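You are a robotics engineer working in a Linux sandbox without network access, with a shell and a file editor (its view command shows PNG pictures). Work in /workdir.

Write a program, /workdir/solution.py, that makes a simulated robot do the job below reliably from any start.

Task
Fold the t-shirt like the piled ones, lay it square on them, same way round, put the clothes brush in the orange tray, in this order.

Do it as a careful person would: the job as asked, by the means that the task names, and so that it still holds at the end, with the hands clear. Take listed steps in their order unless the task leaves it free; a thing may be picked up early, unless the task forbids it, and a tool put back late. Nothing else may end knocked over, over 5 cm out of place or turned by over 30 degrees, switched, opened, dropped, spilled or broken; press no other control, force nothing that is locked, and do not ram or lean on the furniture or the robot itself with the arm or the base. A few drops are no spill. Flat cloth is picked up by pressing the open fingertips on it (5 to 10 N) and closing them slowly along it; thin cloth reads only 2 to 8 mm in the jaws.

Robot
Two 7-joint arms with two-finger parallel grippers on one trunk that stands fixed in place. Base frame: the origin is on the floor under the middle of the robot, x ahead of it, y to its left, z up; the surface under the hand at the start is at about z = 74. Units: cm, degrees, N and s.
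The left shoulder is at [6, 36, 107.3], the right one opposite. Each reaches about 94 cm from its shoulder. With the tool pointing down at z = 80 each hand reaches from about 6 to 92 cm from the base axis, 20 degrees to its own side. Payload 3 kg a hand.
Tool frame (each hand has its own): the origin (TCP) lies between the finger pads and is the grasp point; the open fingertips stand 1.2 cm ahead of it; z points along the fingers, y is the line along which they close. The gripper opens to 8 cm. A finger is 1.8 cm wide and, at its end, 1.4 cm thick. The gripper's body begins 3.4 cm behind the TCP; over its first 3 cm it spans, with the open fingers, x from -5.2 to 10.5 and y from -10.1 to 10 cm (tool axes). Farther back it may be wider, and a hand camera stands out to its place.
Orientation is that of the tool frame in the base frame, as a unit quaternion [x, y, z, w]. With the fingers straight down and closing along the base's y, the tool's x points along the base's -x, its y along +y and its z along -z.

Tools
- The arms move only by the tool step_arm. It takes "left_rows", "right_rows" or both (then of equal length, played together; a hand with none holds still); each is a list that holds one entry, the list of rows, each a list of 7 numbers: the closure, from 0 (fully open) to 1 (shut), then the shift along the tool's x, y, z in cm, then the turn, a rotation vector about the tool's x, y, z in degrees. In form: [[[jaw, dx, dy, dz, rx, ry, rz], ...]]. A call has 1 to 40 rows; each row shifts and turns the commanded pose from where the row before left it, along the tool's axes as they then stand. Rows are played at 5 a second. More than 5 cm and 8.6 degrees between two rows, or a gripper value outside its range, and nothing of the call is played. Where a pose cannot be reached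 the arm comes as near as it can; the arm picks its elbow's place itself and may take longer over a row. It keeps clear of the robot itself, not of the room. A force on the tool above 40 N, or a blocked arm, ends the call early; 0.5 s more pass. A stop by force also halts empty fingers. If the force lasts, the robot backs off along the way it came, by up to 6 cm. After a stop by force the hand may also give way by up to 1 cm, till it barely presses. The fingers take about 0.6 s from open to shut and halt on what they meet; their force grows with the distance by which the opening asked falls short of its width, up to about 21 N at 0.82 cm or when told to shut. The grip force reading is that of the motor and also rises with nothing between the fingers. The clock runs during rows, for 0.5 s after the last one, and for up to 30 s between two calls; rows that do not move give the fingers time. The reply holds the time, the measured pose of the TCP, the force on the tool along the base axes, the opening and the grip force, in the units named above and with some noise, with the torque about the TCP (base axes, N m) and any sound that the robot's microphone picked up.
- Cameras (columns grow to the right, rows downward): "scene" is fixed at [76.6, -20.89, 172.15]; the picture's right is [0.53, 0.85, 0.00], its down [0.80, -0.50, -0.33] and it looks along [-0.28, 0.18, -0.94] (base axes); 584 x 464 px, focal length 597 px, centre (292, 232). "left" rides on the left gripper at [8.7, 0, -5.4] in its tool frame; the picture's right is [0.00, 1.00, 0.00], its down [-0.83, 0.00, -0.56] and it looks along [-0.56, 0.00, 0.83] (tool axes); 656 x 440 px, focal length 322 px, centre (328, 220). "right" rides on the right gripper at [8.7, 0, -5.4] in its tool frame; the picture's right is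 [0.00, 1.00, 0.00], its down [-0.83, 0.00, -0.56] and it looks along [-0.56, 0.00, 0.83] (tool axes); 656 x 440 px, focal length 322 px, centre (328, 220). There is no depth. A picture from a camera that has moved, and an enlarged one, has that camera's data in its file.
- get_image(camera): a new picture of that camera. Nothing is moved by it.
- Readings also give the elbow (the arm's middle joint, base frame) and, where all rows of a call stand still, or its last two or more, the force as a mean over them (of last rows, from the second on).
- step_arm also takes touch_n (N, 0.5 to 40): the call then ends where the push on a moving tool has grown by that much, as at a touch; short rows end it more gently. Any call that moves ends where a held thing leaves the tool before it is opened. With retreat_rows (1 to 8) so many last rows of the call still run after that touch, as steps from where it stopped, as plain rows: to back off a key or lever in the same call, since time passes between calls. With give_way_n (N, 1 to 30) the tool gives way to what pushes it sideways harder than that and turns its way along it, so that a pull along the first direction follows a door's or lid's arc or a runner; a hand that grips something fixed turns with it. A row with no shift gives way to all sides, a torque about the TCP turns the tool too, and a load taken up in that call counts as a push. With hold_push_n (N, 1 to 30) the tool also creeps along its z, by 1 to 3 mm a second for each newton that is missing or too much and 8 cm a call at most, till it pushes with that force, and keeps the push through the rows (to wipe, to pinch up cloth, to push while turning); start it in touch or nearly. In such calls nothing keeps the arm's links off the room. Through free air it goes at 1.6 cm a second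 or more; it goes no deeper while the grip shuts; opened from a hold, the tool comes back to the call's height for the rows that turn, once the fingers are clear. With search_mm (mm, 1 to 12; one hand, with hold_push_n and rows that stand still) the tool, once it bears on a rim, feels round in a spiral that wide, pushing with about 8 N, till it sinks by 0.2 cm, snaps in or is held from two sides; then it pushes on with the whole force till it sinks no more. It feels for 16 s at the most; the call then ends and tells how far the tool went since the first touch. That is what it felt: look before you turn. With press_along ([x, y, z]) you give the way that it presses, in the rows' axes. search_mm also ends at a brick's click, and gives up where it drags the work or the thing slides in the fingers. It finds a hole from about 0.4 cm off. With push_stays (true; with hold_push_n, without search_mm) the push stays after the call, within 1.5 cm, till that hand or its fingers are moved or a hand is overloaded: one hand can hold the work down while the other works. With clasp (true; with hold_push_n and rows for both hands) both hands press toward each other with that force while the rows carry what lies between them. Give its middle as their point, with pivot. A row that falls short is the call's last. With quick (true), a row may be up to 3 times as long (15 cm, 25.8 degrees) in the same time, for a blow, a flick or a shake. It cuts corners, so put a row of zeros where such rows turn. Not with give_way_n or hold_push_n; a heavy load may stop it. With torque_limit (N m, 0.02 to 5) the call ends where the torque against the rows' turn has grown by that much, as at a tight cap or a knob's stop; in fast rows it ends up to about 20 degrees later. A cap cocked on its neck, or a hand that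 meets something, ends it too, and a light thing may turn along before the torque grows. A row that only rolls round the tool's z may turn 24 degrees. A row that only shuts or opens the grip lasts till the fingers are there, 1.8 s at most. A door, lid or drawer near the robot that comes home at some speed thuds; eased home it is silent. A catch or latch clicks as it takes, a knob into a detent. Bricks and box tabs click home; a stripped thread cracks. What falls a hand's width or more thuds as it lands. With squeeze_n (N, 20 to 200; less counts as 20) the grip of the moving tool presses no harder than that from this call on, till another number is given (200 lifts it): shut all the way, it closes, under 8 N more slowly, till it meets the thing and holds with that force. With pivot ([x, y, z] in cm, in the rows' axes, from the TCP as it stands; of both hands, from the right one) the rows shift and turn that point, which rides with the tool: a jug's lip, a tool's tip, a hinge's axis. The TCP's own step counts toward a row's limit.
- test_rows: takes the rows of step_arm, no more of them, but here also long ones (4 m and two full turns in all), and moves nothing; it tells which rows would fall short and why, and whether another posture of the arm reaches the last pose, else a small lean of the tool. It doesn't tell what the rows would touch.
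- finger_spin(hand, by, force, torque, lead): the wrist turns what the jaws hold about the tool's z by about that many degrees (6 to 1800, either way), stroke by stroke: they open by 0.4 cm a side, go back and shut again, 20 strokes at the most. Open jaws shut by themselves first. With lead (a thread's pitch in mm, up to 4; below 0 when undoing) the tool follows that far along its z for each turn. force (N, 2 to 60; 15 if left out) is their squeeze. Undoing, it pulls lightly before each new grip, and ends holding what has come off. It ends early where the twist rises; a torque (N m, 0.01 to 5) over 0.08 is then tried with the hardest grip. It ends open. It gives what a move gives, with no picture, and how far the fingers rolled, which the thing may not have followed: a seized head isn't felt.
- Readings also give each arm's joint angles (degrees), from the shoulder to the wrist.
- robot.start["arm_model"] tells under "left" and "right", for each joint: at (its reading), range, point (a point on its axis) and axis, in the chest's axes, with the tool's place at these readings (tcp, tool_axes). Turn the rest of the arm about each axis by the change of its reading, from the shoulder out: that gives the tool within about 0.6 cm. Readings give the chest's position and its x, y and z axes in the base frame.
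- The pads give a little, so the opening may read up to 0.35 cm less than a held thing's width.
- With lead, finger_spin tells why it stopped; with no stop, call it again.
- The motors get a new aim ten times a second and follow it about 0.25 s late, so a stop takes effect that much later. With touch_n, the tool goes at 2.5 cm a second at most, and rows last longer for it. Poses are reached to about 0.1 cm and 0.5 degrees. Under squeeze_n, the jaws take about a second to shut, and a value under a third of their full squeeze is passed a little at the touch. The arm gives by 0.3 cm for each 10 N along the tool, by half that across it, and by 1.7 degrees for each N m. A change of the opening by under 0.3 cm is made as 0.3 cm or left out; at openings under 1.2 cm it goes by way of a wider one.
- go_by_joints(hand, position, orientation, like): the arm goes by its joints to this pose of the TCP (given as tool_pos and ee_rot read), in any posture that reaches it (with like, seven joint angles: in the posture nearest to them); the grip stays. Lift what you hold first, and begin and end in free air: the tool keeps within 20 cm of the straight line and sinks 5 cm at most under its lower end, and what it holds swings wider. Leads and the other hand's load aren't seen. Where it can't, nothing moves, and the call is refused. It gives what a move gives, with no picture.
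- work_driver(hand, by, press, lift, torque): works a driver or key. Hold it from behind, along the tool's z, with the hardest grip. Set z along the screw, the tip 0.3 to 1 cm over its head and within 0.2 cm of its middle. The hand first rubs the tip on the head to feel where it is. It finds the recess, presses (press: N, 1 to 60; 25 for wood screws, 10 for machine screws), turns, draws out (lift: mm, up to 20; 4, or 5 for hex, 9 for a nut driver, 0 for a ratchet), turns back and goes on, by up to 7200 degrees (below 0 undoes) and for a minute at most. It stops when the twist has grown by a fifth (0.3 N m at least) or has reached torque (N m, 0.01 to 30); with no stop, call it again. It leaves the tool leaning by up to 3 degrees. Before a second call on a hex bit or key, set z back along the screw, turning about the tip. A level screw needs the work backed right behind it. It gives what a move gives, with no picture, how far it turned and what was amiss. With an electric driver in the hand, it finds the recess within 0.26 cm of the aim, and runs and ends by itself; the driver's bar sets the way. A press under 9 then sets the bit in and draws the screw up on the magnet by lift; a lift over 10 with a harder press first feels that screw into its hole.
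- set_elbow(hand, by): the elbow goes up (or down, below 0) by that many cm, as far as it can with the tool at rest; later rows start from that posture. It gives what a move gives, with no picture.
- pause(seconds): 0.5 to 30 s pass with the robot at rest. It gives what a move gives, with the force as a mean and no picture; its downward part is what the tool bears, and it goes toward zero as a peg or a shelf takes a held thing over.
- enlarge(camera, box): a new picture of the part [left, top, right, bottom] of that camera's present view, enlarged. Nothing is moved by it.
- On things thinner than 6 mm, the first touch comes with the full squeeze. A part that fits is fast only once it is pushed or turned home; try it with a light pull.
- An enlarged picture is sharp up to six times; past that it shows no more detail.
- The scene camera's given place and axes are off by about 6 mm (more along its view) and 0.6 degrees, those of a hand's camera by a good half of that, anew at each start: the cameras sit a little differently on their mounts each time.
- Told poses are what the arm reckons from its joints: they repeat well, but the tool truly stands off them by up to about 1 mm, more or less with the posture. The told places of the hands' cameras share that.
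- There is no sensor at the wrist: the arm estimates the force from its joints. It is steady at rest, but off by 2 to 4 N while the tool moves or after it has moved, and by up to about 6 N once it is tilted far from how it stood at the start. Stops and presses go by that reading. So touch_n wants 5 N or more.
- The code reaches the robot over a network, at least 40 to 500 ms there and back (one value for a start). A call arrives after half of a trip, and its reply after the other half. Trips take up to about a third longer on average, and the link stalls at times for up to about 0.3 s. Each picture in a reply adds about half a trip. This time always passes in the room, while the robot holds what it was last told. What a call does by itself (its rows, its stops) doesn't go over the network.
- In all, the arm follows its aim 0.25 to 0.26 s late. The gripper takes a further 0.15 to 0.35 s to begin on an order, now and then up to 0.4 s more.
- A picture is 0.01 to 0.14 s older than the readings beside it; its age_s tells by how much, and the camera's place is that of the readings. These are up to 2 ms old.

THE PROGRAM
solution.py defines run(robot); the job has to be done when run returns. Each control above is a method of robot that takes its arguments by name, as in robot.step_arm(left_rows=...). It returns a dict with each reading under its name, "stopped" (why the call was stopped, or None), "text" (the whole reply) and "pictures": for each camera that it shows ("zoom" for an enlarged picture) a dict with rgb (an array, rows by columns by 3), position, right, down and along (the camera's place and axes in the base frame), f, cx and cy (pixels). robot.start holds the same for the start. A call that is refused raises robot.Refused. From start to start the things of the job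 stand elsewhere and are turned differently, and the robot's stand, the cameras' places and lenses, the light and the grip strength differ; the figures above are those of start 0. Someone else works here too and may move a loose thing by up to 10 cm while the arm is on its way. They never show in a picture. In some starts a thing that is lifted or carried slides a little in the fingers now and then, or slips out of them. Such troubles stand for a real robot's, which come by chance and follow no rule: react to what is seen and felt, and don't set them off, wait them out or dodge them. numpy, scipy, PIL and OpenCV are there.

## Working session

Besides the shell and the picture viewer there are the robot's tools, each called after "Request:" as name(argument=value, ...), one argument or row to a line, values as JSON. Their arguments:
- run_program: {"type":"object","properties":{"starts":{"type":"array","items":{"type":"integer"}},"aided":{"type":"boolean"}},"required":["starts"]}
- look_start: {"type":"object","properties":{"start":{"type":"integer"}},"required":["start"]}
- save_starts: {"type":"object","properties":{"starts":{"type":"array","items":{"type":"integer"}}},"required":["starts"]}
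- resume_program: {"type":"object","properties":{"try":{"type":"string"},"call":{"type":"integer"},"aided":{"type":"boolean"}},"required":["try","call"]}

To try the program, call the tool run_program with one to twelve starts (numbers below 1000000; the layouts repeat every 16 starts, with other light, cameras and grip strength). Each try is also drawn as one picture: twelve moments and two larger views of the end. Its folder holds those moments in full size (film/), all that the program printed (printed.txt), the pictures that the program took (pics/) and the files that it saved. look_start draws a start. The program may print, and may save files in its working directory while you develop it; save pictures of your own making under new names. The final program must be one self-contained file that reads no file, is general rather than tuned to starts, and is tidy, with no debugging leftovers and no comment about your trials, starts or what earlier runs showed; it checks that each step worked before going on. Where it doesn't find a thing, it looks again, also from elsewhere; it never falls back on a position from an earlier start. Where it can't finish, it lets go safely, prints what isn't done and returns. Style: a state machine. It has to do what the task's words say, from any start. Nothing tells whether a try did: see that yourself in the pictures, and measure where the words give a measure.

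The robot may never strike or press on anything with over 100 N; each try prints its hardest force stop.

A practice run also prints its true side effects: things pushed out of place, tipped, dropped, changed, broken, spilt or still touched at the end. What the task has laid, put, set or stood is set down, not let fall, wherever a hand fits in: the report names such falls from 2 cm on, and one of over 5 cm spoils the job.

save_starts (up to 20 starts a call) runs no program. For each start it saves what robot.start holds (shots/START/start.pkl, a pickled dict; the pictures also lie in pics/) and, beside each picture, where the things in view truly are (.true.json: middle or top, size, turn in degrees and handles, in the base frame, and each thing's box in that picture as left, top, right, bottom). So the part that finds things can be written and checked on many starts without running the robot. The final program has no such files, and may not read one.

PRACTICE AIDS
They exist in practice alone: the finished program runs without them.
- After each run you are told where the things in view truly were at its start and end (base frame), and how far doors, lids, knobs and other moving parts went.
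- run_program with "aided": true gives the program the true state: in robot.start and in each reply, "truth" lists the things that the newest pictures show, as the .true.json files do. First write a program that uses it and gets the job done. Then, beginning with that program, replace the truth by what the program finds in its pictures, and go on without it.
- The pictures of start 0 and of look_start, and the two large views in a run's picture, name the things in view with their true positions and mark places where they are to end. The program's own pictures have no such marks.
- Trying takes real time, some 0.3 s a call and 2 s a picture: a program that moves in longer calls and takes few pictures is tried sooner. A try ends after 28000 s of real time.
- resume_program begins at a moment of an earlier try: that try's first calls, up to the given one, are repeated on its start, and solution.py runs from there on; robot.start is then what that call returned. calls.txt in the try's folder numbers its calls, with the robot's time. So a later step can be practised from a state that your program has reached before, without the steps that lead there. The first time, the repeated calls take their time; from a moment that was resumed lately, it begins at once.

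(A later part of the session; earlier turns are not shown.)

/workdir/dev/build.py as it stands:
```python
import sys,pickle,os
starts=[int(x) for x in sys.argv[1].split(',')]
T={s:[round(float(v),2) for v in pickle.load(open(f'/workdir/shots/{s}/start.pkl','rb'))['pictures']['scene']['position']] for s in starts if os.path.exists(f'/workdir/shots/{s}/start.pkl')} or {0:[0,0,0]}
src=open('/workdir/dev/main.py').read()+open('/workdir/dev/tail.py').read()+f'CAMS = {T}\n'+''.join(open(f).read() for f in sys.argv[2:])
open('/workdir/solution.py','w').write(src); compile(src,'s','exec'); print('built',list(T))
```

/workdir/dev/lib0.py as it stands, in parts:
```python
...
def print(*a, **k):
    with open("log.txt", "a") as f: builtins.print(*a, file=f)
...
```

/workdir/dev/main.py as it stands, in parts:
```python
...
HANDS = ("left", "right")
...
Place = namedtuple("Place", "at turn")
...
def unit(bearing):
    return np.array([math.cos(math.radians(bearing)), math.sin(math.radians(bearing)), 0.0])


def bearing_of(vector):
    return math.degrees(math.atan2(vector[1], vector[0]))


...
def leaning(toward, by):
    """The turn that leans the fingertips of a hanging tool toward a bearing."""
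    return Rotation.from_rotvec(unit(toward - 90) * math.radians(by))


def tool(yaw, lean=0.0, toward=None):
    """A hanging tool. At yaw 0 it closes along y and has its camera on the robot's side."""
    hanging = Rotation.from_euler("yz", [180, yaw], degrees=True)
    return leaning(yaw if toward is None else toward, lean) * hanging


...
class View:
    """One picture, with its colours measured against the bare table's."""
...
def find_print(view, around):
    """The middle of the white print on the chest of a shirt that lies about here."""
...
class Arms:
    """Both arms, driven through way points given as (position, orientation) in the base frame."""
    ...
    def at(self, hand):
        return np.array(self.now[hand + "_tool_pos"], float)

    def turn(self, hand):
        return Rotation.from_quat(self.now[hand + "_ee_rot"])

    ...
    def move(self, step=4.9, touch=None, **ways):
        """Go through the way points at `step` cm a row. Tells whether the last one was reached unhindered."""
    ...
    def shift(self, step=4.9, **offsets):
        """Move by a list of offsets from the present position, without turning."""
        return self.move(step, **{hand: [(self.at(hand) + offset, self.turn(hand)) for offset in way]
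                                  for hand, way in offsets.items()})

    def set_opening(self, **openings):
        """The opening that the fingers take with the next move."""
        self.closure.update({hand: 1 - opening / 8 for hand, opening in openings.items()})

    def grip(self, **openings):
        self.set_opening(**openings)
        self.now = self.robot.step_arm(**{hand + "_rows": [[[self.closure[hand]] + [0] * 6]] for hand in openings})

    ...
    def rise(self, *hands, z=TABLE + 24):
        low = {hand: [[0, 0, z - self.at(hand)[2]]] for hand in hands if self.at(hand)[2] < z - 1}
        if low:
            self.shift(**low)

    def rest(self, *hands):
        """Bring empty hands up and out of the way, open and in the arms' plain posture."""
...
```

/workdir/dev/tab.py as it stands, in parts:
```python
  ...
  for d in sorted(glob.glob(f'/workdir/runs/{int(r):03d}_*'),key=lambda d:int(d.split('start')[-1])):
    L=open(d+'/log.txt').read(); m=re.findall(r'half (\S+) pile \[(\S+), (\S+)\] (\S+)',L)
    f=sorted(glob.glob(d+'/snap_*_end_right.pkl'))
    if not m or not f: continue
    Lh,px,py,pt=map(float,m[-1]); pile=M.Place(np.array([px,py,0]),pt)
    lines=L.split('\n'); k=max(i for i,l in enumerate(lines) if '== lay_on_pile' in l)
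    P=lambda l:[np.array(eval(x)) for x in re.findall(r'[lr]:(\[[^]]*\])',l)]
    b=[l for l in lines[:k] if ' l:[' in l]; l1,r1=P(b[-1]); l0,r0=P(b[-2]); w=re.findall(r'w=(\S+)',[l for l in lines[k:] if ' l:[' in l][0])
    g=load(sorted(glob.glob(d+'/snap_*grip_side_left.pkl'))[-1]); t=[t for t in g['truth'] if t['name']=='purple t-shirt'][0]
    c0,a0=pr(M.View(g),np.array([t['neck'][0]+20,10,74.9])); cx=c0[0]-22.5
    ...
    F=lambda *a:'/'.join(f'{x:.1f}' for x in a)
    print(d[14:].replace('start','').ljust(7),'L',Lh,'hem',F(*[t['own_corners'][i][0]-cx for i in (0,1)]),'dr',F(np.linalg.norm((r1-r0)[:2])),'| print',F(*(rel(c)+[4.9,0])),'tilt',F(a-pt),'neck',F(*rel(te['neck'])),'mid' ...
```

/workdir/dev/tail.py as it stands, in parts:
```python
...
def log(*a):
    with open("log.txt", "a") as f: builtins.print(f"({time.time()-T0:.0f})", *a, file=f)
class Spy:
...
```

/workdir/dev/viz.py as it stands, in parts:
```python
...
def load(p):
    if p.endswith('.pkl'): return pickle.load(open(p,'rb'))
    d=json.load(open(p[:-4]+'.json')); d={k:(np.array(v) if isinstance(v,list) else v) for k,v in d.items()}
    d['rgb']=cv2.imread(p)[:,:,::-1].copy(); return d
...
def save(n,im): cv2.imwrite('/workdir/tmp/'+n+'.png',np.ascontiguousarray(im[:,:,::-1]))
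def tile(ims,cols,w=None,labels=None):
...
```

View /workdir/tmp/a.png

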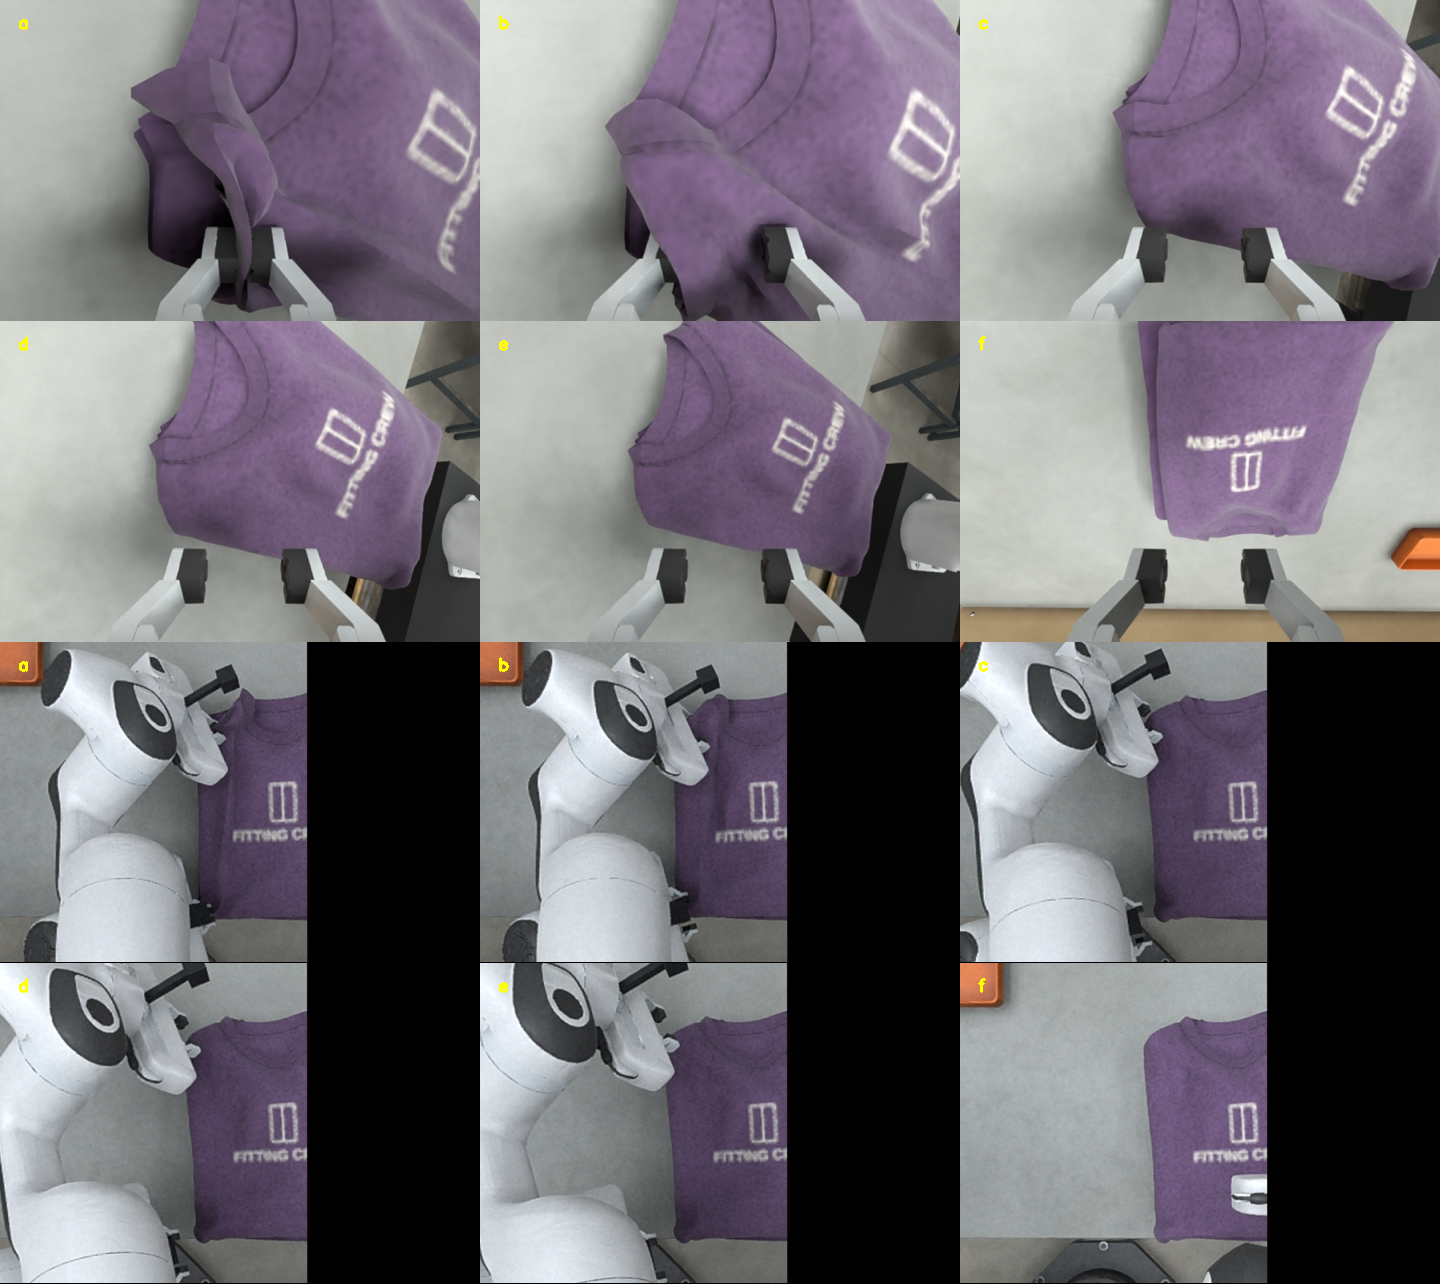

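```bash
cd /workdir; cat > dev/v.py <<'E'
def run(robot):
    arms = Arms(Spy(robot)); S = arms.robot
    arms.closure = dict.fromkeys(HANDS, 1.0)
    def shot(n):
        S.state = n
        for c in ("right", "scene"): S.get_image(camera=c)
    arms.grip(left=3.5, right=3.5)
    back = {hand: arms.turn(hand).apply([0, 0, -6]) for hand in HANDS}
    arms.shift(1.5, **{hand: [back[hand], back[hand] + [0, 0, 6]] for hand in HANDS}); shot("d")
    arms.rise(*HANDS); shot("e")
    arms.rest(*HANDS); shot("f")
E
python3 dev/build.py 15 dev/v.py
```

```text
built [15]
```

Request:
resume_program(
  try="057_start15",
  call=82,
  aided=true,
)

```text
start 15: the program ran to its end; ended at 198 s after 11 calls; force stops 0; side effects: crew pile was pushed out of place; picture: runs/059_start15/film.png
truly, at the start (base frame, cm): purple t-shirt middle [62.5, -27.8, 75.1], its own corners (two of the hem, then the upper outer ends) [[60.8, -14.0, 77.4], [92.5, -23.6, 74.2], [53.4, 2.7, 74.3], [63.0, -61.2, 74.1]], the middle of its top edge [40.9, -33.5, 74.2], 53% lying open; clothes brush middle [56.6, 5.9, 75.8], turned -3.0 degrees; crew tray top [77.0, 15.0, 74.4], turned -90.0 degrees; orange tray middle [77.0, 15.0, 75.7], turned -90.0 degrees
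truly, at the end (base frame, cm): purple t-shirt middle [52.6, -33.7, 82.0], its own corners (two of the hem, then the upper outer ends) [[64.0, -30.8, 80.4], [59.0, -33.2, 81.5], [58.2, -35.5, 80.0], [62.2, -34.4, 80.7]], the middle of its top edge [62.4, -40.8, 83.1], 20% lying open; clothes brush middle [81.0, 32.9, 75.8], turned -90.0 degrees; crew tray top [80.0, 15.0, 74.4], turned -90.0 degrees; folded purple t-shirt middle [53.6, -34.4, 78.9], turned -92.0 degrees; folded purple t-shirt middle [53.7, -34.1, 76.9], turned -91.0 degrees
```

```bash
cd /workdir/dev; python3 - <<'E'
from viz import *
d='/workdir/runs/059_start15'
ims=[];lab=[]
for n in 'def':
    ims.append(load(glob.glob(d+f'/snap_*_{n}_right.pkl')[0])['rgb']); lab.append(n)
ims.append(cv2.imread('/workdir/runs/057_start15/film/08_195s.png')[:,:,::-1].copy()); lab.append('orig')
save('a',tile(ims,4,400,lab))
E
```

```text
(no output)
```

View /workdir/tmp/a.png

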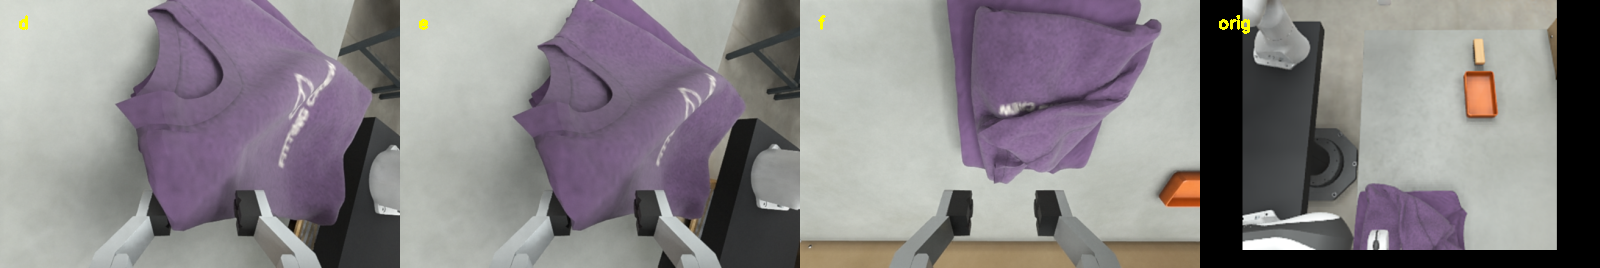

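```bash
cd /workdir; cat > dev/rel.py <<'E'
def run(robot):
    arms = Arms(Spy(robot)); S = arms.robot
    arms.closure = dict.fromkeys(HANDS, 1.0)
    def shot(n):
        S.state = n
        for c in ("right", "left"): S.get_image(camera=c)
    arms.grip(left=3.5, right=3.5)
    arms.set_opening(left=OPEN, right=OPEN)
    ways = {}
    for hand in HANDS:
        p, q = arms.at(hand), arms.turn(hand); back = q.apply([0, 0, -1]); up = leaning(bearing_of(back), UP)
        ways[hand] = [(p + 1.5 * back, q), (p + 6 * back, up * q), (p + 6 * back + [0, 0, 6], up * q)]
    arms.move(1.5, **ways); shot("d")
    arms.rest(*HANDS); shot("f")
E
echo 'OPEN, UP = 7, 0' > dev/v.py; python3 dev/build.py 15 dev/rel.py dev/v.py
```

```text
built [15]
```

Request:
resume_program(
  try="057_start15",
  call=82,
  aided=true,
)

```text
start 15: the program ran to its end; ended at 197 s after 9 calls; force stops 0; side effects: crew pile was pushed out of place; picture: runs/060_start15/film.png
truly, at the start (base frame, cm): purple t-shirt middle [62.5, -27.8, 75.1], its own corners (two of the hem, then the upper outer ends) [[60.8, -14.0, 77.4], [92.5, -23.6, 74.2], [53.4, 2.7, 74.3], [63.0, -61.2, 74.1]], the middle of its top edge [40.9, -33.5, 74.2], 53% lying open; clothes brush middle [56.6, 5.9, 75.8], turned -3.0 degrees; crew tray top [77.0, 15.0, 74.4], turned -90.0 degrees; orange tray middle [77.0, 15.0, 75.7], turned -90.0 degrees
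truly, at the end (base frame, cm): purple t-shirt middle [52.1, -33.5, 81.5], its own corners (two of the hem, then the upper outer ends) [[61.5, -30.8, 80.9], [58.8, -33.3, 81.8], [58.1, -35.6, 80.0], [59.7, -36.2, 82.2]], the middle of its top edge [71.2, -33.0, 80.0], 28% lying open; clothes brush middle [81.0, 32.9, 75.8], turned -90.0 degrees; crew tray top [80.0, 15.0, 74.4], turned -90.0 degrees; folded purple t-shirt middle [53.6, -34.5, 78.9], turned -92.0 degrees
```

```bash
cd /workdir; echo 'OPEN, UP = 3.5, 30' > dev/v.py; python3 dev/build.py 15 dev/rel.py dev/v.py
```

```text
built [15]
```

Request:
resume_program(
  try="057_start15",
  call=82,
  aided=true,
)

```text
start 15: the program ran to its end; ended at 199 s after 10 calls; force stops 0; side effects: crew pile was pushed out of place; picture: runs/061_start15/film.png
truly, at the start (base frame, cm): purple t-shirt middle [62.5, -27.8, 75.1], its own corners (two of the hem, then the upper outer ends) [[60.8, -14.0, 77.4], [92.5, -23.6, 74.2], [53.4, 2.7, 74.3], [63.0, -61.2, 74.1]], the middle of its top edge [40.9, -33.5, 74.2], 53% lying open; clothes brush middle [56.6, 5.9, 75.8], turned -3.0 degrees; crew tray top [77.0, 15.0, 74.4], turned -90.0 degrees; orange tray middle [77.0, 15.0, 75.7], turned -90.0 degrees
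truly, at the end (base frame, cm): purple t-shirt middle [50.0, -36.1, 82.2], its own corners (two of the hem, then the upper outer ends) [[58.1, -37.2, 85.4], [59.0, -33.3, 81.7], [58.2, -35.5, 80.0], [61.9, -35.3, 84.4]], the middle of its top edge [51.2, -49.4, 78.3], 19% lying open; clothes brush middle [81.0, 32.9, 75.8], turned -90.0 degrees; crew tray top [80.0, 15.0, 74.4], turned -90.0 degrees; folded purple t-shirt middle [53.6, -34.4, 78.9], turned -92.0 degrees; folded purple t-shirt middle [53.7, -34.1, 76.9], turned -91.0 degrees
```

```bash
cd /workdir; echo 'OPEN, UP = 7, 30' > dev/v.py; python3 dev/build.py 15 dev/rel.py dev/v.py
```

```text
built [15]
```

Request:
resume_program(
  try="057_start15",
  call=82,
  aided=true,
)

```text
start 15: the program ran to its end; ended at 197 s after 9 calls; force stops 0; side effects: crew pile was pushed out of place; picture: runs/062_start15/film.png
truly, at the start (base frame, cm): purple t-shirt middle [62.5, -27.8, 75.1], its own corners (two of the hem, then the upper outer ends) [[60.8, -14.0, 77.4], [92.5, -23.6, 74.2], [53.4, 2.7, 74.3], [63.0, -61.2, 74.1]], the middle of its top edge [40.9, -33.5, 74.2], 53% lying open; clothes brush middle [56.6, 5.9, 75.8], turned -3.0 degrees; crew tray top [77.0, 15.0, 74.4], turned -90.0 degrees; orange tray middle [77.0, 15.0, 75.7], turned -90.0 degrees
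truly, at the end (base frame, cm): purple t-shirt middle [52.1, -33.5, 81.5], its own corners (two of the hem, then the upper outer ends) [[61.5, -30.8, 80.9], [58.8, -33.3, 81.8], [58.1, -35.6, 80.0], [59.7, -36.2, 82.2]], the middle of its top edge [71.2, -33.0, 80.0], 28% lying open; clothes brush middle [81.0, 32.9, 75.8], turned -90.0 degrees; crew tray top [80.0, 15.0, 74.4], turned -90.0 degrees; folded purple t-shirt middle [53.6, -34.5, 78.9], turned -92.0 degrees
```

```bash
cd /workdir/dev; cat > relview.py <<'E'
from viz import *
ims=[];lab=[]
for r in sys.argv[1].split(','):
  d=glob.glob(f'/workdir/runs/{int(r):03d}_*')[0]
  for n in ('d_right','d_left','f_right'):
    ims.append(load(glob.glob(d+f'/snap_*_{n}.pkl')[0])['rgb']); lab.append(r+n)
  print(r,[l[:110] for l in open(d+'/log.txt') if 'SHORT' in l or 'STOP' in l])
save('a',tile(ims,3,400,lab))
E
python3 relview.py 60,61,62
```

```text
60 []
61 []
62 []
```

View /workdir/tmp/a.png

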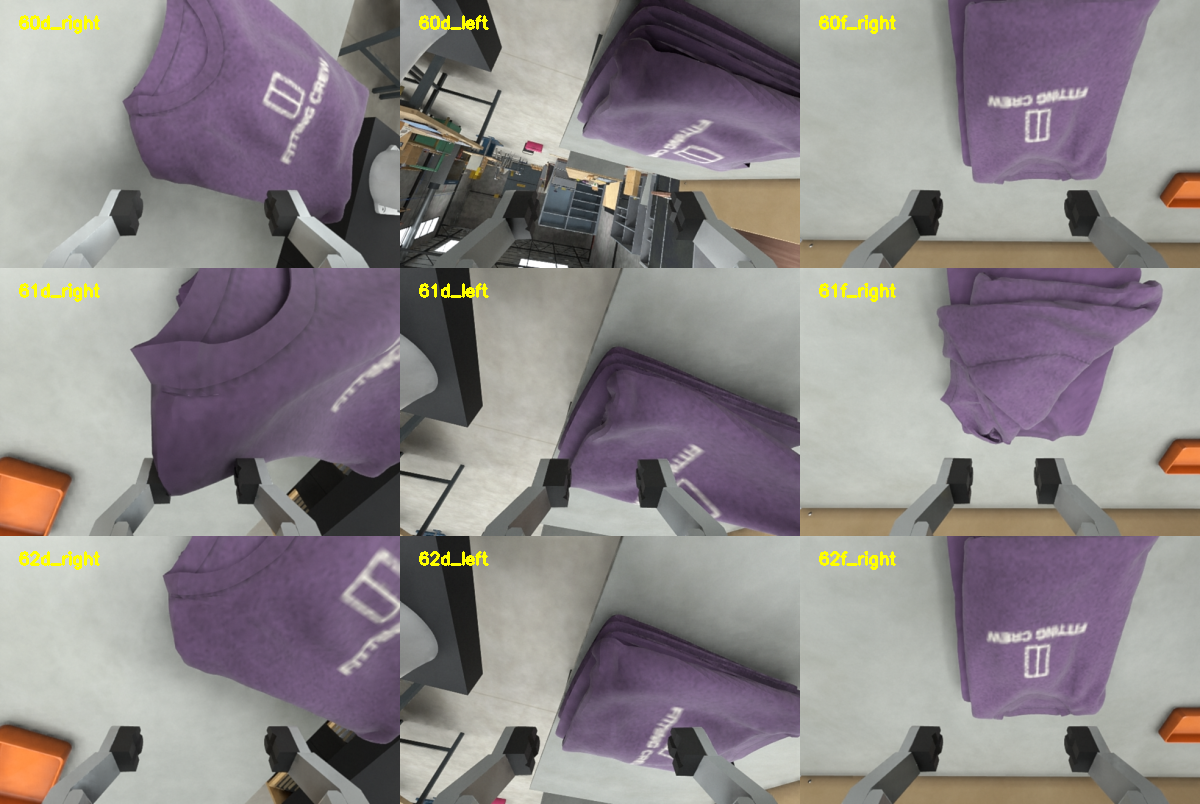

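```bash
cd /workdir; ls runs | tail -4; for s in 0 6 7 13; do echo "--- $s"; sed -n '/== return_pile/,/== return_tray/p' runs/057_start$s/log.txt | sed -E 's/^\([0-9]+\) //; s/l:\[[^]]*\] F=[^ ]+ w=[^ ]+ j=\[[^]]*\] //' | cut -c1-110 | grep -v go_b; done
```

```text
059_start15
060_start15
061_start15
062_start15
--- 0
== return_pile after call 113
114 step 231.3 r:[58.6,-34.8,123.9] F=0.8 w=7.99 j=[-4,9,6,80,-1,111,1]
push from [54.7, -34.0] -1.6 [-90.0, 51.3, 9.8]
116 step 236.0 r:[53.6,-16.4,82.6] F=0.9 w=7.99 j=[14,28,17,119,-41,60,-29]
117 step 239.4 r:[53.9,-16.5,75.5] F=2.5 w=7.96 j=[16,38,14,116,-46,55,-25]
118 step 242.8 r:[53.1,-30.0,75.5] F=0.2 w=7.99 j=[7,31,6,129,-55,43,-28]
   STOP stopped in row 15 (right hand): the force on the tool passed its limit at 40 N (the readings are from 
119 step 250.8 r:[54.1,-69.8,75.6] F=-0.2 w=7.99 j=[-21,38,-16,118,-78,15,-54]
120 step 252.0 r:[53.7,-67.8,77.0] F=0.0 w=7.99 j=[-19,35,-15,122,-78,16,-54]
121 step 253.1 r:[53.4,-65.8,90.0] F=0.5 w=7.99 j=[-21,14,-10,132,-61,26,-74]
122 step 254.1 r:[53.5,-65.8,98.0] F=-0.4 w=7.99 j=[-22,4,-8,133,-50,33,-87]
== return_pile after call 123
124 step 259.3 r:[50.0,-78.0,125.9] F=1.9 w=7.99 j=[-27,15,-21,72,5,98,-3]
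push from [59.1, -82.6] 10.9 [180.0, 3.2, 0.0]
126 step 266.1 r:[75.8,-78.5,100.2] F=0.6 w=7.99 j=[-34,66,6,26,-2,82,-209]
   SHORT right hand out of reach, approached as far as the arm can: row 28 (row 28: joint 7 at its end (1 is a
127 step 267.2 r:[76.7,-78.4,95.8] F=-0.4 w=7.99 j=[-38,70,21,26,-16,79,-210]
   SHORT right hand out of reach, approached as far as the arm can: row 2 (row 2: joint 7 at its end (1 is at 
128 step 268.1 r:[76.5,-78.3,97.2] F=1.2 w=7.99 j=[-38,69,22,27,-17,80,-210]
   SHORT right hand out of reach, approached as far as the arm can: row 1 (row 1: joint 7 at its end (1 is at 
== return_tray after call 130
--- 6
== return_pile after call 119
120 step 250.6 r:[57.7,-35.2,123.8] F=2.3 w=7.97 j=[-3,7,4,82,-1,110,0]
push from [53.4, -35.3] -2.8 [-90.0, 43.0, 4.8]
122 step 255.1 r:[53.3,-17.8,82.6] F=3.1 w=7.97 j=[13,27,16,121,-41,59,-29]
123 step 258.5 r:[53.4,-17.9,75.5] F=7.1 w=7.96 j=[14,37,14,118,-46,54,-24]
124 step 261.1 r:[53.0,-25.6,75.6] F=3.1 w=7.97 j=[10,32,10,126,-51,47,-26]
   STOP stopped in row 9 (right hand): the force on the tool passed its limit at 40 N (the readings are from a
125 step 265.7 r:[51.9,-46.0,75.6] F=3.4 w=7.97 j=[-3,28,-4,135,-68,32,-33]
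   STOP stopped in row 21 (right hand): the force on the tool passed its limit at 40 N (the readings are from 
126 step 269.5 r:[51.8,-62.6,75.5] F=4.6 w=7.97 j=[-15,33,-14,128,-78,21,-43]
127 step 270.7 r:[51.7,-60.6,77.1] F=1.9 w=7.97 j=[-13,30,-13,130,-76,23,-44]
128 step 272.0 r:[51.7,-58.6,90.1] F=1.8 w=7.97 j=[-14,8,-8,139,-58,33,-64]
129 step 273.0 r:[51.7,-58.5,98.0] F=1.1 w=7.97 j=[-13,-2,-7,139,-49,41,-75]
== return_pile after call 130
131 step 277.8 r:[49.2,-74.8,125.2] F=2.2 w=7.97 j=[-26,13,-19,74,4,103,-3]
push from [53.0, -78.1] 2.6 [0.0, 3.7, 0.0]
133 step 282.4 r:[31.1,-79.1,82.5] F=2.3 w=7.97 j=[-33,21,-30,136,80,39,-134]
134 step 285.8 r:[31.3,-79.1,75.5] F=2.1 w=7.97 j=[-37,33,-26,131,91,40,-143]
135 step 288.4 r:[36.6,-78.9,75.9] F=9.1 w=7.97 j=[-34,34,-23,128,93,38,-140]
136 step 289.2 r:[36.6,-78.9,76.1] F=1.9 w=7.97 j=[-34,34,-23,128,93,38,-140]
   STOP stopped in row 1 (right hand): the force on the tool passed its limit at 40 N (the readings are from a
137 step 290.5 r:[34.6,-79.0,88.9] F=-0.1 w=7.97 j=[-30,12,-31,137,69,37,-121]
138 step 291.5 r:[34.6,-79.0,98.0] F=-0.3 w=7.97 j=[-28,-2,-34,139,49,38,-102]
== return_pile after call 139
140 step 296.9 r:[51.4,-73.7,125.4] F=1.8 w=7.97 j=[-25,13,-18,74,4,101,-3]
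== return_tray after call 142
--- 7
== return_pile after call 106
107 step 209.2 r:[56.5,-33.5,123.9] F=0.8 w=8.0 j=[-5,5,8,86,-1,109,0]
push from [52.4, -33.1] -4.1 [-90.0, 41.2, -1.3]
109 step 213.7 r:[53.8,-15.7,82.5] F=-0.7 w=8.0 j=[14,30,18,117,-40,62,-28]
110 step 217.0 r:[53.9,-15.8,75.5] F=0.1 w=8.0 j=[15,38,15,114,-44,57,-23]
111 step 225.6 r:[51.0,-56.3,75.5] F=8.9 w=8.0 j=[-12,30,-8,132,-71,28,-38]
112 step 226.5 r:[50.7,-58.7,75.5] F=9.7 w=8.0 j=[-14,31,-10,131,-72,27,-38]
113 step 227.7 r:[51.0,-56.7,76.7] F=-0.9 w=8.0 j=[-12,28,-8,133,-70,29,-38]
114 step 228.8 r:[51.1,-54.7,89.6] F=-0.2 w=8.0 j=[-12,7,-4,140,-54,39,-56]
115 step 229.8 r:[51.2,-54.8,98.1] F=-0.4 w=8.0 j=[-12,-3,-3,139,-45,48,-67]
== return_pile after call 116
117 step 234.3 r:[47.9,-73.2,124.6] F=-1.2 w=8.0 j=[-26,12,-18,76,3,106,-2]
push from [49.7, -72.7] -5.7 [0.0, 15.2, 0.0]
119 step 239.0 r:[28.0,-70.7,82.5] F=-0.9 w=8.0 j=[41,-35,-106,159,44,-6,-111]
120 step 242.5 r:[28.0,-70.5,75.5] F=-0.6 w=8.0 j=[52,-50,-121,154,37,-17,-115]
121 step 244.9 r:[35.2,-71.1,75.6] F=1.0 w=8.0 j=[65,-53,-121,147,43,-20,-112]
   STOP stopped in row 10 (right hand): the force on the tool passed its limit at 40 N (the readings are from 
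122 step 247.1 r:[40.4,-71.9,75.7] F=6.5 w=8.0 j=[75,-52,-123,140,46,-19,-109]
   STOP stopped in row 8 (right hand): the force on the tool passed its limit at 40 N (the readings are from a
123 step 248.6 r:[44.8,-72.2,75.7] F=5.4 w=8.0 j=[84,-52,-126,134,48,-18,-106]
124 step 249.8 r:[42.9,-72.0,77.0] F=0.8 w=8.0 j=[80,-49,-124,138,48,-17,-106]
125 step 250.9 r:[40.9,-71.8,90.0] F=-0.4 w=8.0 j=[66,-15,-110,146,58,8,-98]
126 step 251.9 r:[40.8,-71.8,98.0] F=0.1 w=8.0 j=[62,17,-111,144,71,38,-98]
== return_pile after call 127
128 step 258.0 r:[55.8,-68.4,126.2] F=0.0 w=8.0 j=[-20,10,-15,77,3,96,-2]
== return_tray after call 130
--- 13
== return_pile after call 114
115 step 246.4 r:[51.8,-35.5,123.9] F=-0.3 w=8.02 j=[-5,-4,5,97,0,108,0]
push from [48.4, -35.5] 2.8 [-90.0, 33.4, -17.5]
117 step 252.4 r:[51.1,-17.7,82.7] F=0.6 w=8.02 j=[14,24,16,127,-44,56,-30]
118 step 256.1 r:[51.2,-17.9,75.5] F=0.0 w=8.02 j=[16,34,13,124,-49,51,-24]
119 step 262.6 r:[53.1,-46.2,75.8] F=-1.8 w=8.02 j=[-3,30,-2,130,-56,38,-34]
   STOP stopped in row 28 (right hand): the force on the tool passed its limit at 40 N (the readings are from 
120 step 263.9 r:[53.1,-47.4,75.9] F=-1.5 w=8.02 j=[-4,30,-3,130,-56,38,-35]
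   STOP stopped in row 3 (right hand): the force on the tool passed its limit at 40 N (the readings are from a
121 step 265.5 r:[53.0,-49.2,75.9] F=1.6 w=7.98 j=[-6,30,-4,130,-56,37,-36]
   STOP stopped in row 4 (right hand): the force on the tool passed its limit at 40 N (the readings are from a
122 step 267.0 r:[52.8,-51.1,75.8] F=0.2 w=8.02 j=[-7,30,-5,130,-57,36,-36]
   STOP stopped in row 4 (right hand): the force on the tool passed its limit at 40 N (the readings are from a
123 step 268.4 r:[53.2,-49.2,77.2] F=-1.6 w=8.02 j=[-6,28,-4,130,-55,38,-37]
124 step 269.8 r:[53.7,-47.2,90.3] F=-0.6 w=8.02 j=[-6,10,1,134,-43,50,-50]
125 step 271.1 r:[53.8,-47.2,97.9] F=-1.4 w=8.02 j=[-5,1,2,133,-38,58,-57]
== return_pile after call 126
127 step 275.8 r:[47.6,-70.8,123.7] F=0.3 w=8.02 j=[-24,13,-18,75,3,112,-3]
push from [44.8, -65.2] -13.2 [-90.0, 3.6, -1.6]
129 step 281.2 r:[51.9,-48.8,82.7] F=-1.9 w=8.02 j=[-7,18,-1,136,-52,42,-41]
130 step 284.9 r:[51.9,-48.9,75.6] F=0.6 w=8.02 j=[-6,30,-4,132,-58,36,-33]
131 step 287.7 r:[50.9,-54.2,75.6] F=-1.5 w=8.02 j=[-10,30,-7,132,-60,33,-36]
132 step 289.1 r:[51.4,-52.3,77.1] F=-0.6 w=8.02 j=[-8,27,-6,133,-58,35,-36]
133 step 290.5 r:[52.0,-50.4,90.0] F=-2.4 w=8.02 j=[-8,8,-1,137,-45,48,-50]
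134 step 291.8 r:[52.0,-50.3,98.1] F=-0.4 w=8.02 j=[-8,-1,0,136,-39,56,-58]
== return_pile after call 135
136 step 296.7 r:[46.6,-70.8,123.8] F=1.8 w=8.02 j=[-25,12,-18,77,3,112,-2]
== return_tray after call 138
```

```bash
cd /workdir/dev; cat > tab2.py <<'E'
from viz import *
import main as M, re
for r in sys.argv[1].split(','):
  for d in sorted(glob.glob(f'/workdir/runs/{int(r):03d}_*'),key=lambda d:int(d.split('start')[-1])):
    L=open(d+'/log.txt').read(); m=re.findall(r'half (\S+) pile \[(\S+), (\S+)\] (\S+)',L)
    f=sorted(glob.glob(d+'/snap_*_end_right.pkl'))
    if not m or not f: continue
    Lh,px,py,pt=map(float,m[-1]); pile=M.Place(np.array([px,py,0]),pt)
    lines=L.split('\n'); k=max(i for i,l in enumerate(lines) if '== lay_on_pile' in l)
    P=lambda l:[np.array(eval(x)) for x in re.findall(r'[lr]:(\[[^]]*\])',l)]
    b=[l for l in lines[:k] if ' l:[' in l]; l1,r1=P(b[-1]); a=[l for l in lines[k:] if ' l:[' in l]
    W=lambda l:'/'.join(re.findall(r'w=(\S+)',l))
    g=load(sorted(glob.glob(d+'/snap_*grip_side_left.pkl'))[-1]); t=[t for t in g['truth'] if t['name']=='purple t-shirt'][0]
    c0=M.find_print(M.View(g),np.array([t['neck'][0]+20,10,74.9])); C=c0-[22.5,0,0]
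    e=load(f[-1]); te=[t for t in e['truth'] if t['name']=='purple t-shirt'][0]
    rel=lambda p:np.array([(np.array(p)-pile.at)@M.unit(pt),(np.array(p)-pile.at)@M.unit(pt+90)]).round(1)
    F=lambda *a:'/'.join(f'{x:.1f}' for x in a)
    print(d[14:].replace('start','').ljust(7),'w',W(b[-1]),W(a[3]),'R',F(*(r1-C)[:2]),'Lf',F(*(l1-C)[:2]),'neck0',F(*(np.array(t['neck'])-C)[:2]),'hem0',*[F(*(np.array(c)-C)[:2]) for c in t['own_corners'][:2]],'| hem',*[F(*rel(c)) for c in te['own_corners'][:2]],'slv',*[F(*rel(c)) for c in te['own_corners'][2:]],'mid',F(*rel(te['centre'])))
E
python3 tab2.py 53,57
```

```text
053_0   w 0.71/0.65 0.68/0.48 R 7.8/-12.7 Lf 32.6/-12.2 neck0 2.6/-0.2 hem0 3.2/-21.0 5.6/24.1 | hem 13.1/9.7 8.0/-1.5 slv -3.3/2.9 4.5/6.3 mid -3.3/0.7
053_1   w 0.44/0.51 0.44/0.48 R 7.7/-12.9 Lf 34.1/-12.8 neck0 2.5/-1.4 hem0 6.8/-26.3 5.1/20.0 | hem 11.9/4.0 10.9/-1.5 slv 2.1/-1.6 4.8/-2.5 mid -1.6/0.1
053_2   w 0.77/0.46 0.72/0.46 R 7.8/-12.9 Lf 34.1/-13.2 neck0 2.0/-1.2 hem0 7.8/-25.5 7.0/20.4 | hem 9.3/3.7 7.9/-0.6 slv 3.8/-1.8 4.9/-3.1 mid -2.4/-0.5
053_3   w 0.62/0.48 0.45/0.48 R 7.6/-12.9 Lf 33.1/-13.4 neck0 2.4/-0.6 hem0 7.4/-23.2 5.7/20.8 | hem 11.9/7.8 10.4/-3.0 slv 1.2/0.9 6.0/0.8 mid -1.8/-0.0
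053_4   w 0.64/0.45 0.46/0.43 R 7.8/-13.0 Lf 34.3/-14.0 neck0 2.2/0.8 hem0 6.8/-23.4 8.2/22.6 | hem 9.8/4.9 7.1/-1.4 slv 1.5/1.6 5.5/-0.9 mid -2.2/-0.5
053_5   w 0.72/0.68 0.65/0.5 R 7.8/-12.9 Lf 33.6/-13.3 neck0 2.2/-1.4 hem0 5.4/-25.0 3.6/21.3 | hem 7.2/3.5 9.6/-3.1 slv 1.1/-0.6 3.2/-3.9 mid -3.2/-0.7
053_7   w 0.4/0.44 0.38/0.42 R 7.8/-12.8 Lf 34.6/-13.1 neck0 1.8/-0.3 hem0 6.6/-24.6 6.5/20.6 | hem 8.5/3.7 8.9/-3.9 slv 1.9/-0.9 5.1/-3.3 mid -2.6/-0.8
053_8   w 0.61/0.54 0.29/0.49 R 7.7/-12.8 Lf 34.9/-12.6 neck0 2.6/-0.5 hem0 8.4/-22.9 8.1/23.0 | hem 10.3/5.7 9.0/1.4 slv 5.6/-2.8 5.4/-3.3 mid -0.9/-0.1
053_11  w 0.64/0.43 0.67/0.43 R 7.8/-12.9 Lf 33.9/-12.5 neck0 2.9/-0.8 hem0 6.3/-23.3 8.3/21.3 | hem 9.8/6.9 7.9/-2.0 slv 1.9/0.0 4.9/-2.2 mid -2.7/-0.3
053_12  w 0.43/0.51 0.43/0.39 R 7.7/-12.9 Lf 34.8/-13.6 neck0 2.2/0.5 hem0 7.3/-24.2 7.9/20.4 | hem 8.7/3.3 6.2/-1.2 slv 1.5/0.1 3.3/-1.0 mid -3.3/-0.2
053_13  w 0.46/0.49 0.42/0.49 R 7.8/-13.0 Lf 35.0/-13.2 neck0 2.5/-0.8 hem0 7.9/-24.5 6.9/22.4 | hem 9.4/5.2 8.5/-3.9 slv 4.0/-3.1 -0.8/0.6 mid -1.8/-0.2
053_14  w 0.6/0.46 0.59/0.43 R 7.7/-13.0 Lf 35.1/-13.7 neck0 2.8/-1.0 hem0 8.4/-25.1 10.6/19.3 | hem -17.4/-6.8 -4.7/1.8 slv -0.5/1.7 5.4/-2.5 mid -6.8/-1.2
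057_0   w 0.54/0.51 0.41/0.48 R 7.9/-12.8 Lf 33.8/-13.4 neck0 4.5/-0.5 hem0 4.7/-24.8 7.9/20.9 | hem 11.6/3.7 8.9/-0.8 slv 0.4/0.6 4.9/-1.0 mid -2.7/-0.2
057_1   w 0.73/0.51 0.7/0.48 R 8.0/-12.8 Lf 34.2/-13.2 neck0 2.3/-0.9 hem0 6.1/-24.8 6.2/21.9 | hem 7.7/2.1 6.4/-0.5 slv 1.4/-2.8 4.5/-3.3 mid -3.2/-0.3
057_2   w 0.67/0.48 0.38/0.46 R 7.2/-13.3 Lf 33.9/-13.3 neck0 2.1/-0.3 hem0 5.2/-23.8 8.3/22.0 | hem 9.3/5.6 5.5/3.4 slv 0.6/0.7 5.3/0.9 mid -3.7/0.3
057_4   w 0.76/0.42 0.39/0.41 R 7.4/-13.1 Lf 33.9/-13.5 neck0 1.7/0.6 hem0 5.5/-22.7 6.2/23.6 | hem 9.5/5.3 7.5/0.7 slv -0.9/1.6 5.5/-0.2 mid -3.5/-0.3
057_6   w 0.74/0.43 0.68/0.43 R 8.0/-12.8 Lf 33.9/-13.5 neck0 4.5/-0.4 hem0 6.3/-24.4 7.0/23.4 | hem 9.3/3.6 6.1/1.0 slv 0.9/-0.8 3.7/-2.1 mid -3.6/-0.6
057_7   w 0.63/0.61 0.47/0.51 R 8.1/-12.8 Lf 34.1/-13.0 neck0 1.9/-0.9 hem0 5.9/-23.9 6.7/22.2 | hem 11.0/6.6 8.4/1.4 slv 1.1/-0.8 4.8/-2.8 mid -2.6/0.5
057_8   w 0.39/0.54 0.31/0.53 R 7.9/-12.6 Lf 34.7/-12.9 neck0 2.5/-0.0 hem0 7.5/-23.3 8.3/20.5 | hem 8.2/2.4 8.0/2.4 slv 3.8/-1.1 4.5/-3.6 mid -2.2/-0.4
057_9   w 0.79/0.64 0.68/0.48 R 8.6/-12.0 Lf 34.7/-11.7 neck0 2.3/-1.1 hem0 8.6/-23.0 6.8/20.9 | hem 6.8/2.5 6.9/-2.9 slv 0.6/-1.0 4.0/-3.6 mid -4.2/-1.0
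057_10  w 0.84/0.65 0.4/0.65 R 7.8/-12.9 Lf 34.1/-13.7 neck0 2.3/-0.4 hem0 5.9/-23.5 7.2/20.0 | hem 9.5/4.6 5.6/1.2 slv 1.6/0.5 4.3/-3.4 mid -3.0/-0.8
057_13  w 0.72/0.46 0.76/0.46 R 7.9/-12.7 Lf 34.2/-13.5 neck0 2.6/-0.6 hem0 7.3/-24.1 8.0/20.1 | hem 8.5/2.5 7.8/0.5 slv 3.4/-2.5 4.3/-1.1 mid -2.9/-0.7
057_14  w 0.6/0.42 0.51/0.39 R 7.5/-13.1 Lf 34.2/-13.4 neck0 2.8/-1.5 hem0 5.5/-23.1 7.7/22.7 | hem 8.6/3.1 2.4/0.1 slv -0.7/-0.4 3.0/-5.3 mid -5.4/-1.1
057_15  w 0.5/0.5 0.45/0.5 R 7.7/-13.0 Lf 34.4/-14.0 neck0 2.3/0.1 hem0 7.0/-25.1 6.8/20.5 | hem 9.9/3.4 4.9/1.0 slv 4.2/-1.4 8.1/-0.2 mid -1.6/0.3
```

```bash
cd /workdir; grep -h -m2 -A3 "passed its limit" runs/057_start13/calls.txt | cut -c1-600 | head; cat > dev/psh.py <<'E'
def run(robot):
    arms = Arms(Spy(robot)); S = arms.robot
    arms.closure = dict.fromkeys(HANDS, 1.0)
    arms.grip(left=3.5, right=3.5); arms.set_opening(left=7, right=7)
    back = {hand: arms.turn(hand).apply([0, 0, -6]) for hand in HANDS}
    arms.shift(1.5, **{hand: [back[hand], back[hand] + [0, 0, 6]] for hand in HANDS}); arms.rest(*HANDS)
    arms.set_opening(right=8)
    y = -16.5; x = 53.6; q = tool(90, LEAN, -90)
    arms.move(right=[(np.array([x, y, 100]), tool(45)), (np.array([x, y, 95]), q), (np.array([x, y, 78]), q)])
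    for z, step, dy, n in PLAN:
        arms.move(right=[(np.array([x, y, z]), q)], step=0.5); f0 = np.array(arms.now["right_force"]); out = []
        for k in range(n):
            y -= dy; arms.move(right=[(np.array([x, y, z]), q)], step=step); r = arms.now
            out.append(f"{r['right_force'][1]:.0f}/{r['right_force'][2]:.0f}" + ("!" if r["stopped"] else ""))
            if r["stopped"]:
                y = r["right_tool_pos"][1]; print(r["stopped"], r["right_tool_pos"]); arms.move(right=[(np.array([x, y + 0.5, z]), q)], step=0.5)
        print(z, f0, " ".join(out))
E
echo 'LEAN, PLAN = 32, [(75.55, 1.25, 3, 6), (75.8, 1.25, 3, 4), (75.35, 1.25, 3, 4), (75.55, 0.6, 3, 4)]' > dev/v.py; python3 dev/build.py 15 dev/psh.py dev/v.py
```

```text
built [15]
```

Request:
resume_program(
  try="057_start15",
  call=82,
  aided=true,
)

```text
start 15: the program ran to its end; ended at 237 s after 32 calls; force stops 4, the hardest at 40 N; side effects: crew pile was pushed out of place; crew pile is still touched; picture: runs/063_start15/film.png
truly, at the start (base frame, cm): purple t-shirt middle [62.5, -27.8, 75.1], its own corners (two of the hem, then the upper outer ends) [[60.8, -14.0, 77.4], [92.5, -23.6, 74.2], [53.4, 2.7, 74.3], [63.0, -61.2, 74.1]], the middle of its top edge [40.9, -33.5, 74.2], 53% lying open; clothes brush middle [56.6, 5.9, 75.8], turned -3.0 degrees; crew tray top [77.0, 15.0, 74.4], turned -90.0 degrees; orange tray middle [77.0, 15.0, 75.7], turned -90.0 degrees
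truly, at the end (base frame, cm): purple t-shirt middle [52.5, -78.9, 81.4], its own corners (two of the hem, then the upper outer ends) [[61.9, -75.8, 80.8], [59.1, -78.4, 81.7], [58.5, -80.7, 79.9], [60.1, -81.3, 82.1]], the middle of its top edge [71.6, -77.4, 79.9], 27% lying open; clothes brush middle [81.0, 32.9, 75.8], turned -90.0 degrees; crew tray top [80.0, 15.0, 74.4], turned -90.0 degrees
75.55 [-1.1  0.2  0.8] 2/-1 4/0 4/-2 3/2 3/2 3/-2
stopped in row 3 (right hand): the force on the tool passed its limit at 40 N (the readings are from after the stop); the commanded pose is now the measured one [53.59, -39.92, 75.96]
stopped in row 3 (right hand): the force on the tool passed its limit at 40 N (the readings are from after the stop); the commanded pose is now the measured one [53.56, -42.09, 75.85]
75.8 [-0.9  1.1 -1. ] 4/0 1/2! 4/2! 3/3
stopped in row 3 (right hand): the force on the tool passed its limit at 40 N (the readings are from after the stop); the commanded pose is now the measured one [53.56, -48.85, 75.44]
stopped in row 3 (right hand): the force on the tool passed its limit at 40 N (the readings are from after the stop); the commanded pose is now the measured one [53.63, -52.1, 75.42]
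75.35 [-1.7  3.   6.2] 6/8 0/2! 4/6 1/1!
75.55 [-1.   1.4  0.9] 2/1 4/0 2/1 4/1
```

```bash
cd /workdir; echo 'LEAN, PLAN = 25, [(75.7, 1.25, 3, 6), (75.85, 1.25, 3, 4), (75.55, 1.25, 3, 4), (75.7, 2, 4, 3)]' > dev/v.py; python3 dev/build.py 15 dev/psh.py dev/v.py
```

```text
built [15]
```

Request:
resume_program(
  try="057_start15",
  call=82,
  aided=true,
)

```text
start 15: the program ran to its end; ended at 229 s after 27 calls; force stops 0; side effects: crew pile was pushed out of place; crew tee is still touched; picture: runs/064_start15/film.png
truly, at the start (base frame, cm): purple t-shirt middle [62.5, -27.8, 75.1], its own corners (two of the hem, then the upper outer ends) [[60.8, -14.0, 77.4], [92.5, -23.6, 74.2], [53.4, 2.7, 74.3], [63.0, -61.2, 74.1]], the middle of its top edge [40.9, -33.5, 74.2], 53% lying open; clothes brush middle [56.6, 5.9, 75.8], turned -3.0 degrees; crew tray top [77.0, 15.0, 74.4], turned -90.0 degrees; orange tray middle [77.0, 15.0, 75.7], turned -90.0 degrees
truly, at the end (base frame, cm): purple t-shirt middle [52.4, -85.0, 81.5], its own corners (two of the hem, then the upper outer ends) [[61.8, -82.0, 80.9], [59.1, -84.6, 81.8], [58.4, -86.9, 79.9], [60.0, -87.5, 82.1]], the middle of its top edge [71.5, -83.7, 80.0], 27% lying open; clothes brush middle [81.0, 32.9, 75.8], turned -90.0 degrees; crew tray top [80.0, 15.0, 74.4], turned -90.0 degrees
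75.7 [-1.2 -0.4  0.5] 2/1 1/1 5/1 4/1 3/1 3/2
75.85 [-0.5  1.3 -0.4] 3/0 3/2 3/0 5/1
75.55 [0.1 4.  0.3] 3/1 3/1 3/1 4/2
75.7 [-0.3  1.7 -0.6] 2/2 4/1 2/1
```

```bash
cd /workdir; echo 'LEAN, PLAN = 19, [(75.7, 1.25, 3, 6), (75.9, 1.25, 3, 4), (75.55, 1.25, 3, 4), (75.7, 2, 4, 3)]' > dev/v.py; python3 dev/build.py 15 dev/psh.py dev/v.py
```

```text
built [15]
```

Request:
resume_program(
  try="057_start15",
  call=82,
  aided=true,
)

```text
start 15: the program ran to its end; ended at 228 s after 27 calls; force stops 0; side effects: crew pile was pushed out of place; crew pile is still touched; crew pile is still touched; crew tee is still touched; picture: runs/065_start15/film.png
truly, at the start (base frame, cm): purple t-shirt middle [62.5, -27.8, 75.1], its own corners (two of the hem, then the upper outer ends) [[60.8, -14.0, 77.4], [92.5, -23.6, 74.2], [53.4, 2.7, 74.3], [63.0, -61.2, 74.1]], the middle of its top edge [40.9, -33.5, 74.2], 53% lying open; clothes brush middle [56.6, 5.9, 75.8], turned -3.0 degrees; crew tray top [77.0, 15.0, 74.4], turned -90.0 degrees; orange tray middle [77.0, 15.0, 75.7], turned -90.0 degrees
truly, at the end (base frame, cm): purple t-shirt middle [51.9, -85.1, 81.5], its own corners (two of the hem, then the upper outer ends) [[61.3, -82.1, 80.9], [58.5, -84.7, 81.8], [57.9, -87.0, 80.0], [59.5, -87.6, 82.2]], the middle of its top edge [71.0, -83.8, 80.0], 27% lying open; clothes brush middle [81.0, 32.9, 75.8], turned -90.0 degrees; crew tray top [80.0, 15.0, 74.4], turned -90.0 degrees
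75.7 [-0.8  0.4  1.7] 4/1 2/0 4/0 4/-0 -0/2 1/2
75.9 [-1.   1.4 -0.4] 3/-0 3/3 2/1 1/0
75.55 [-1.4 -0.3  2.6] 3/1 4/0 2/-0 4/1
75.7 [-0.9  1.3 -0.3] 2/-0 4/2 2/0
```

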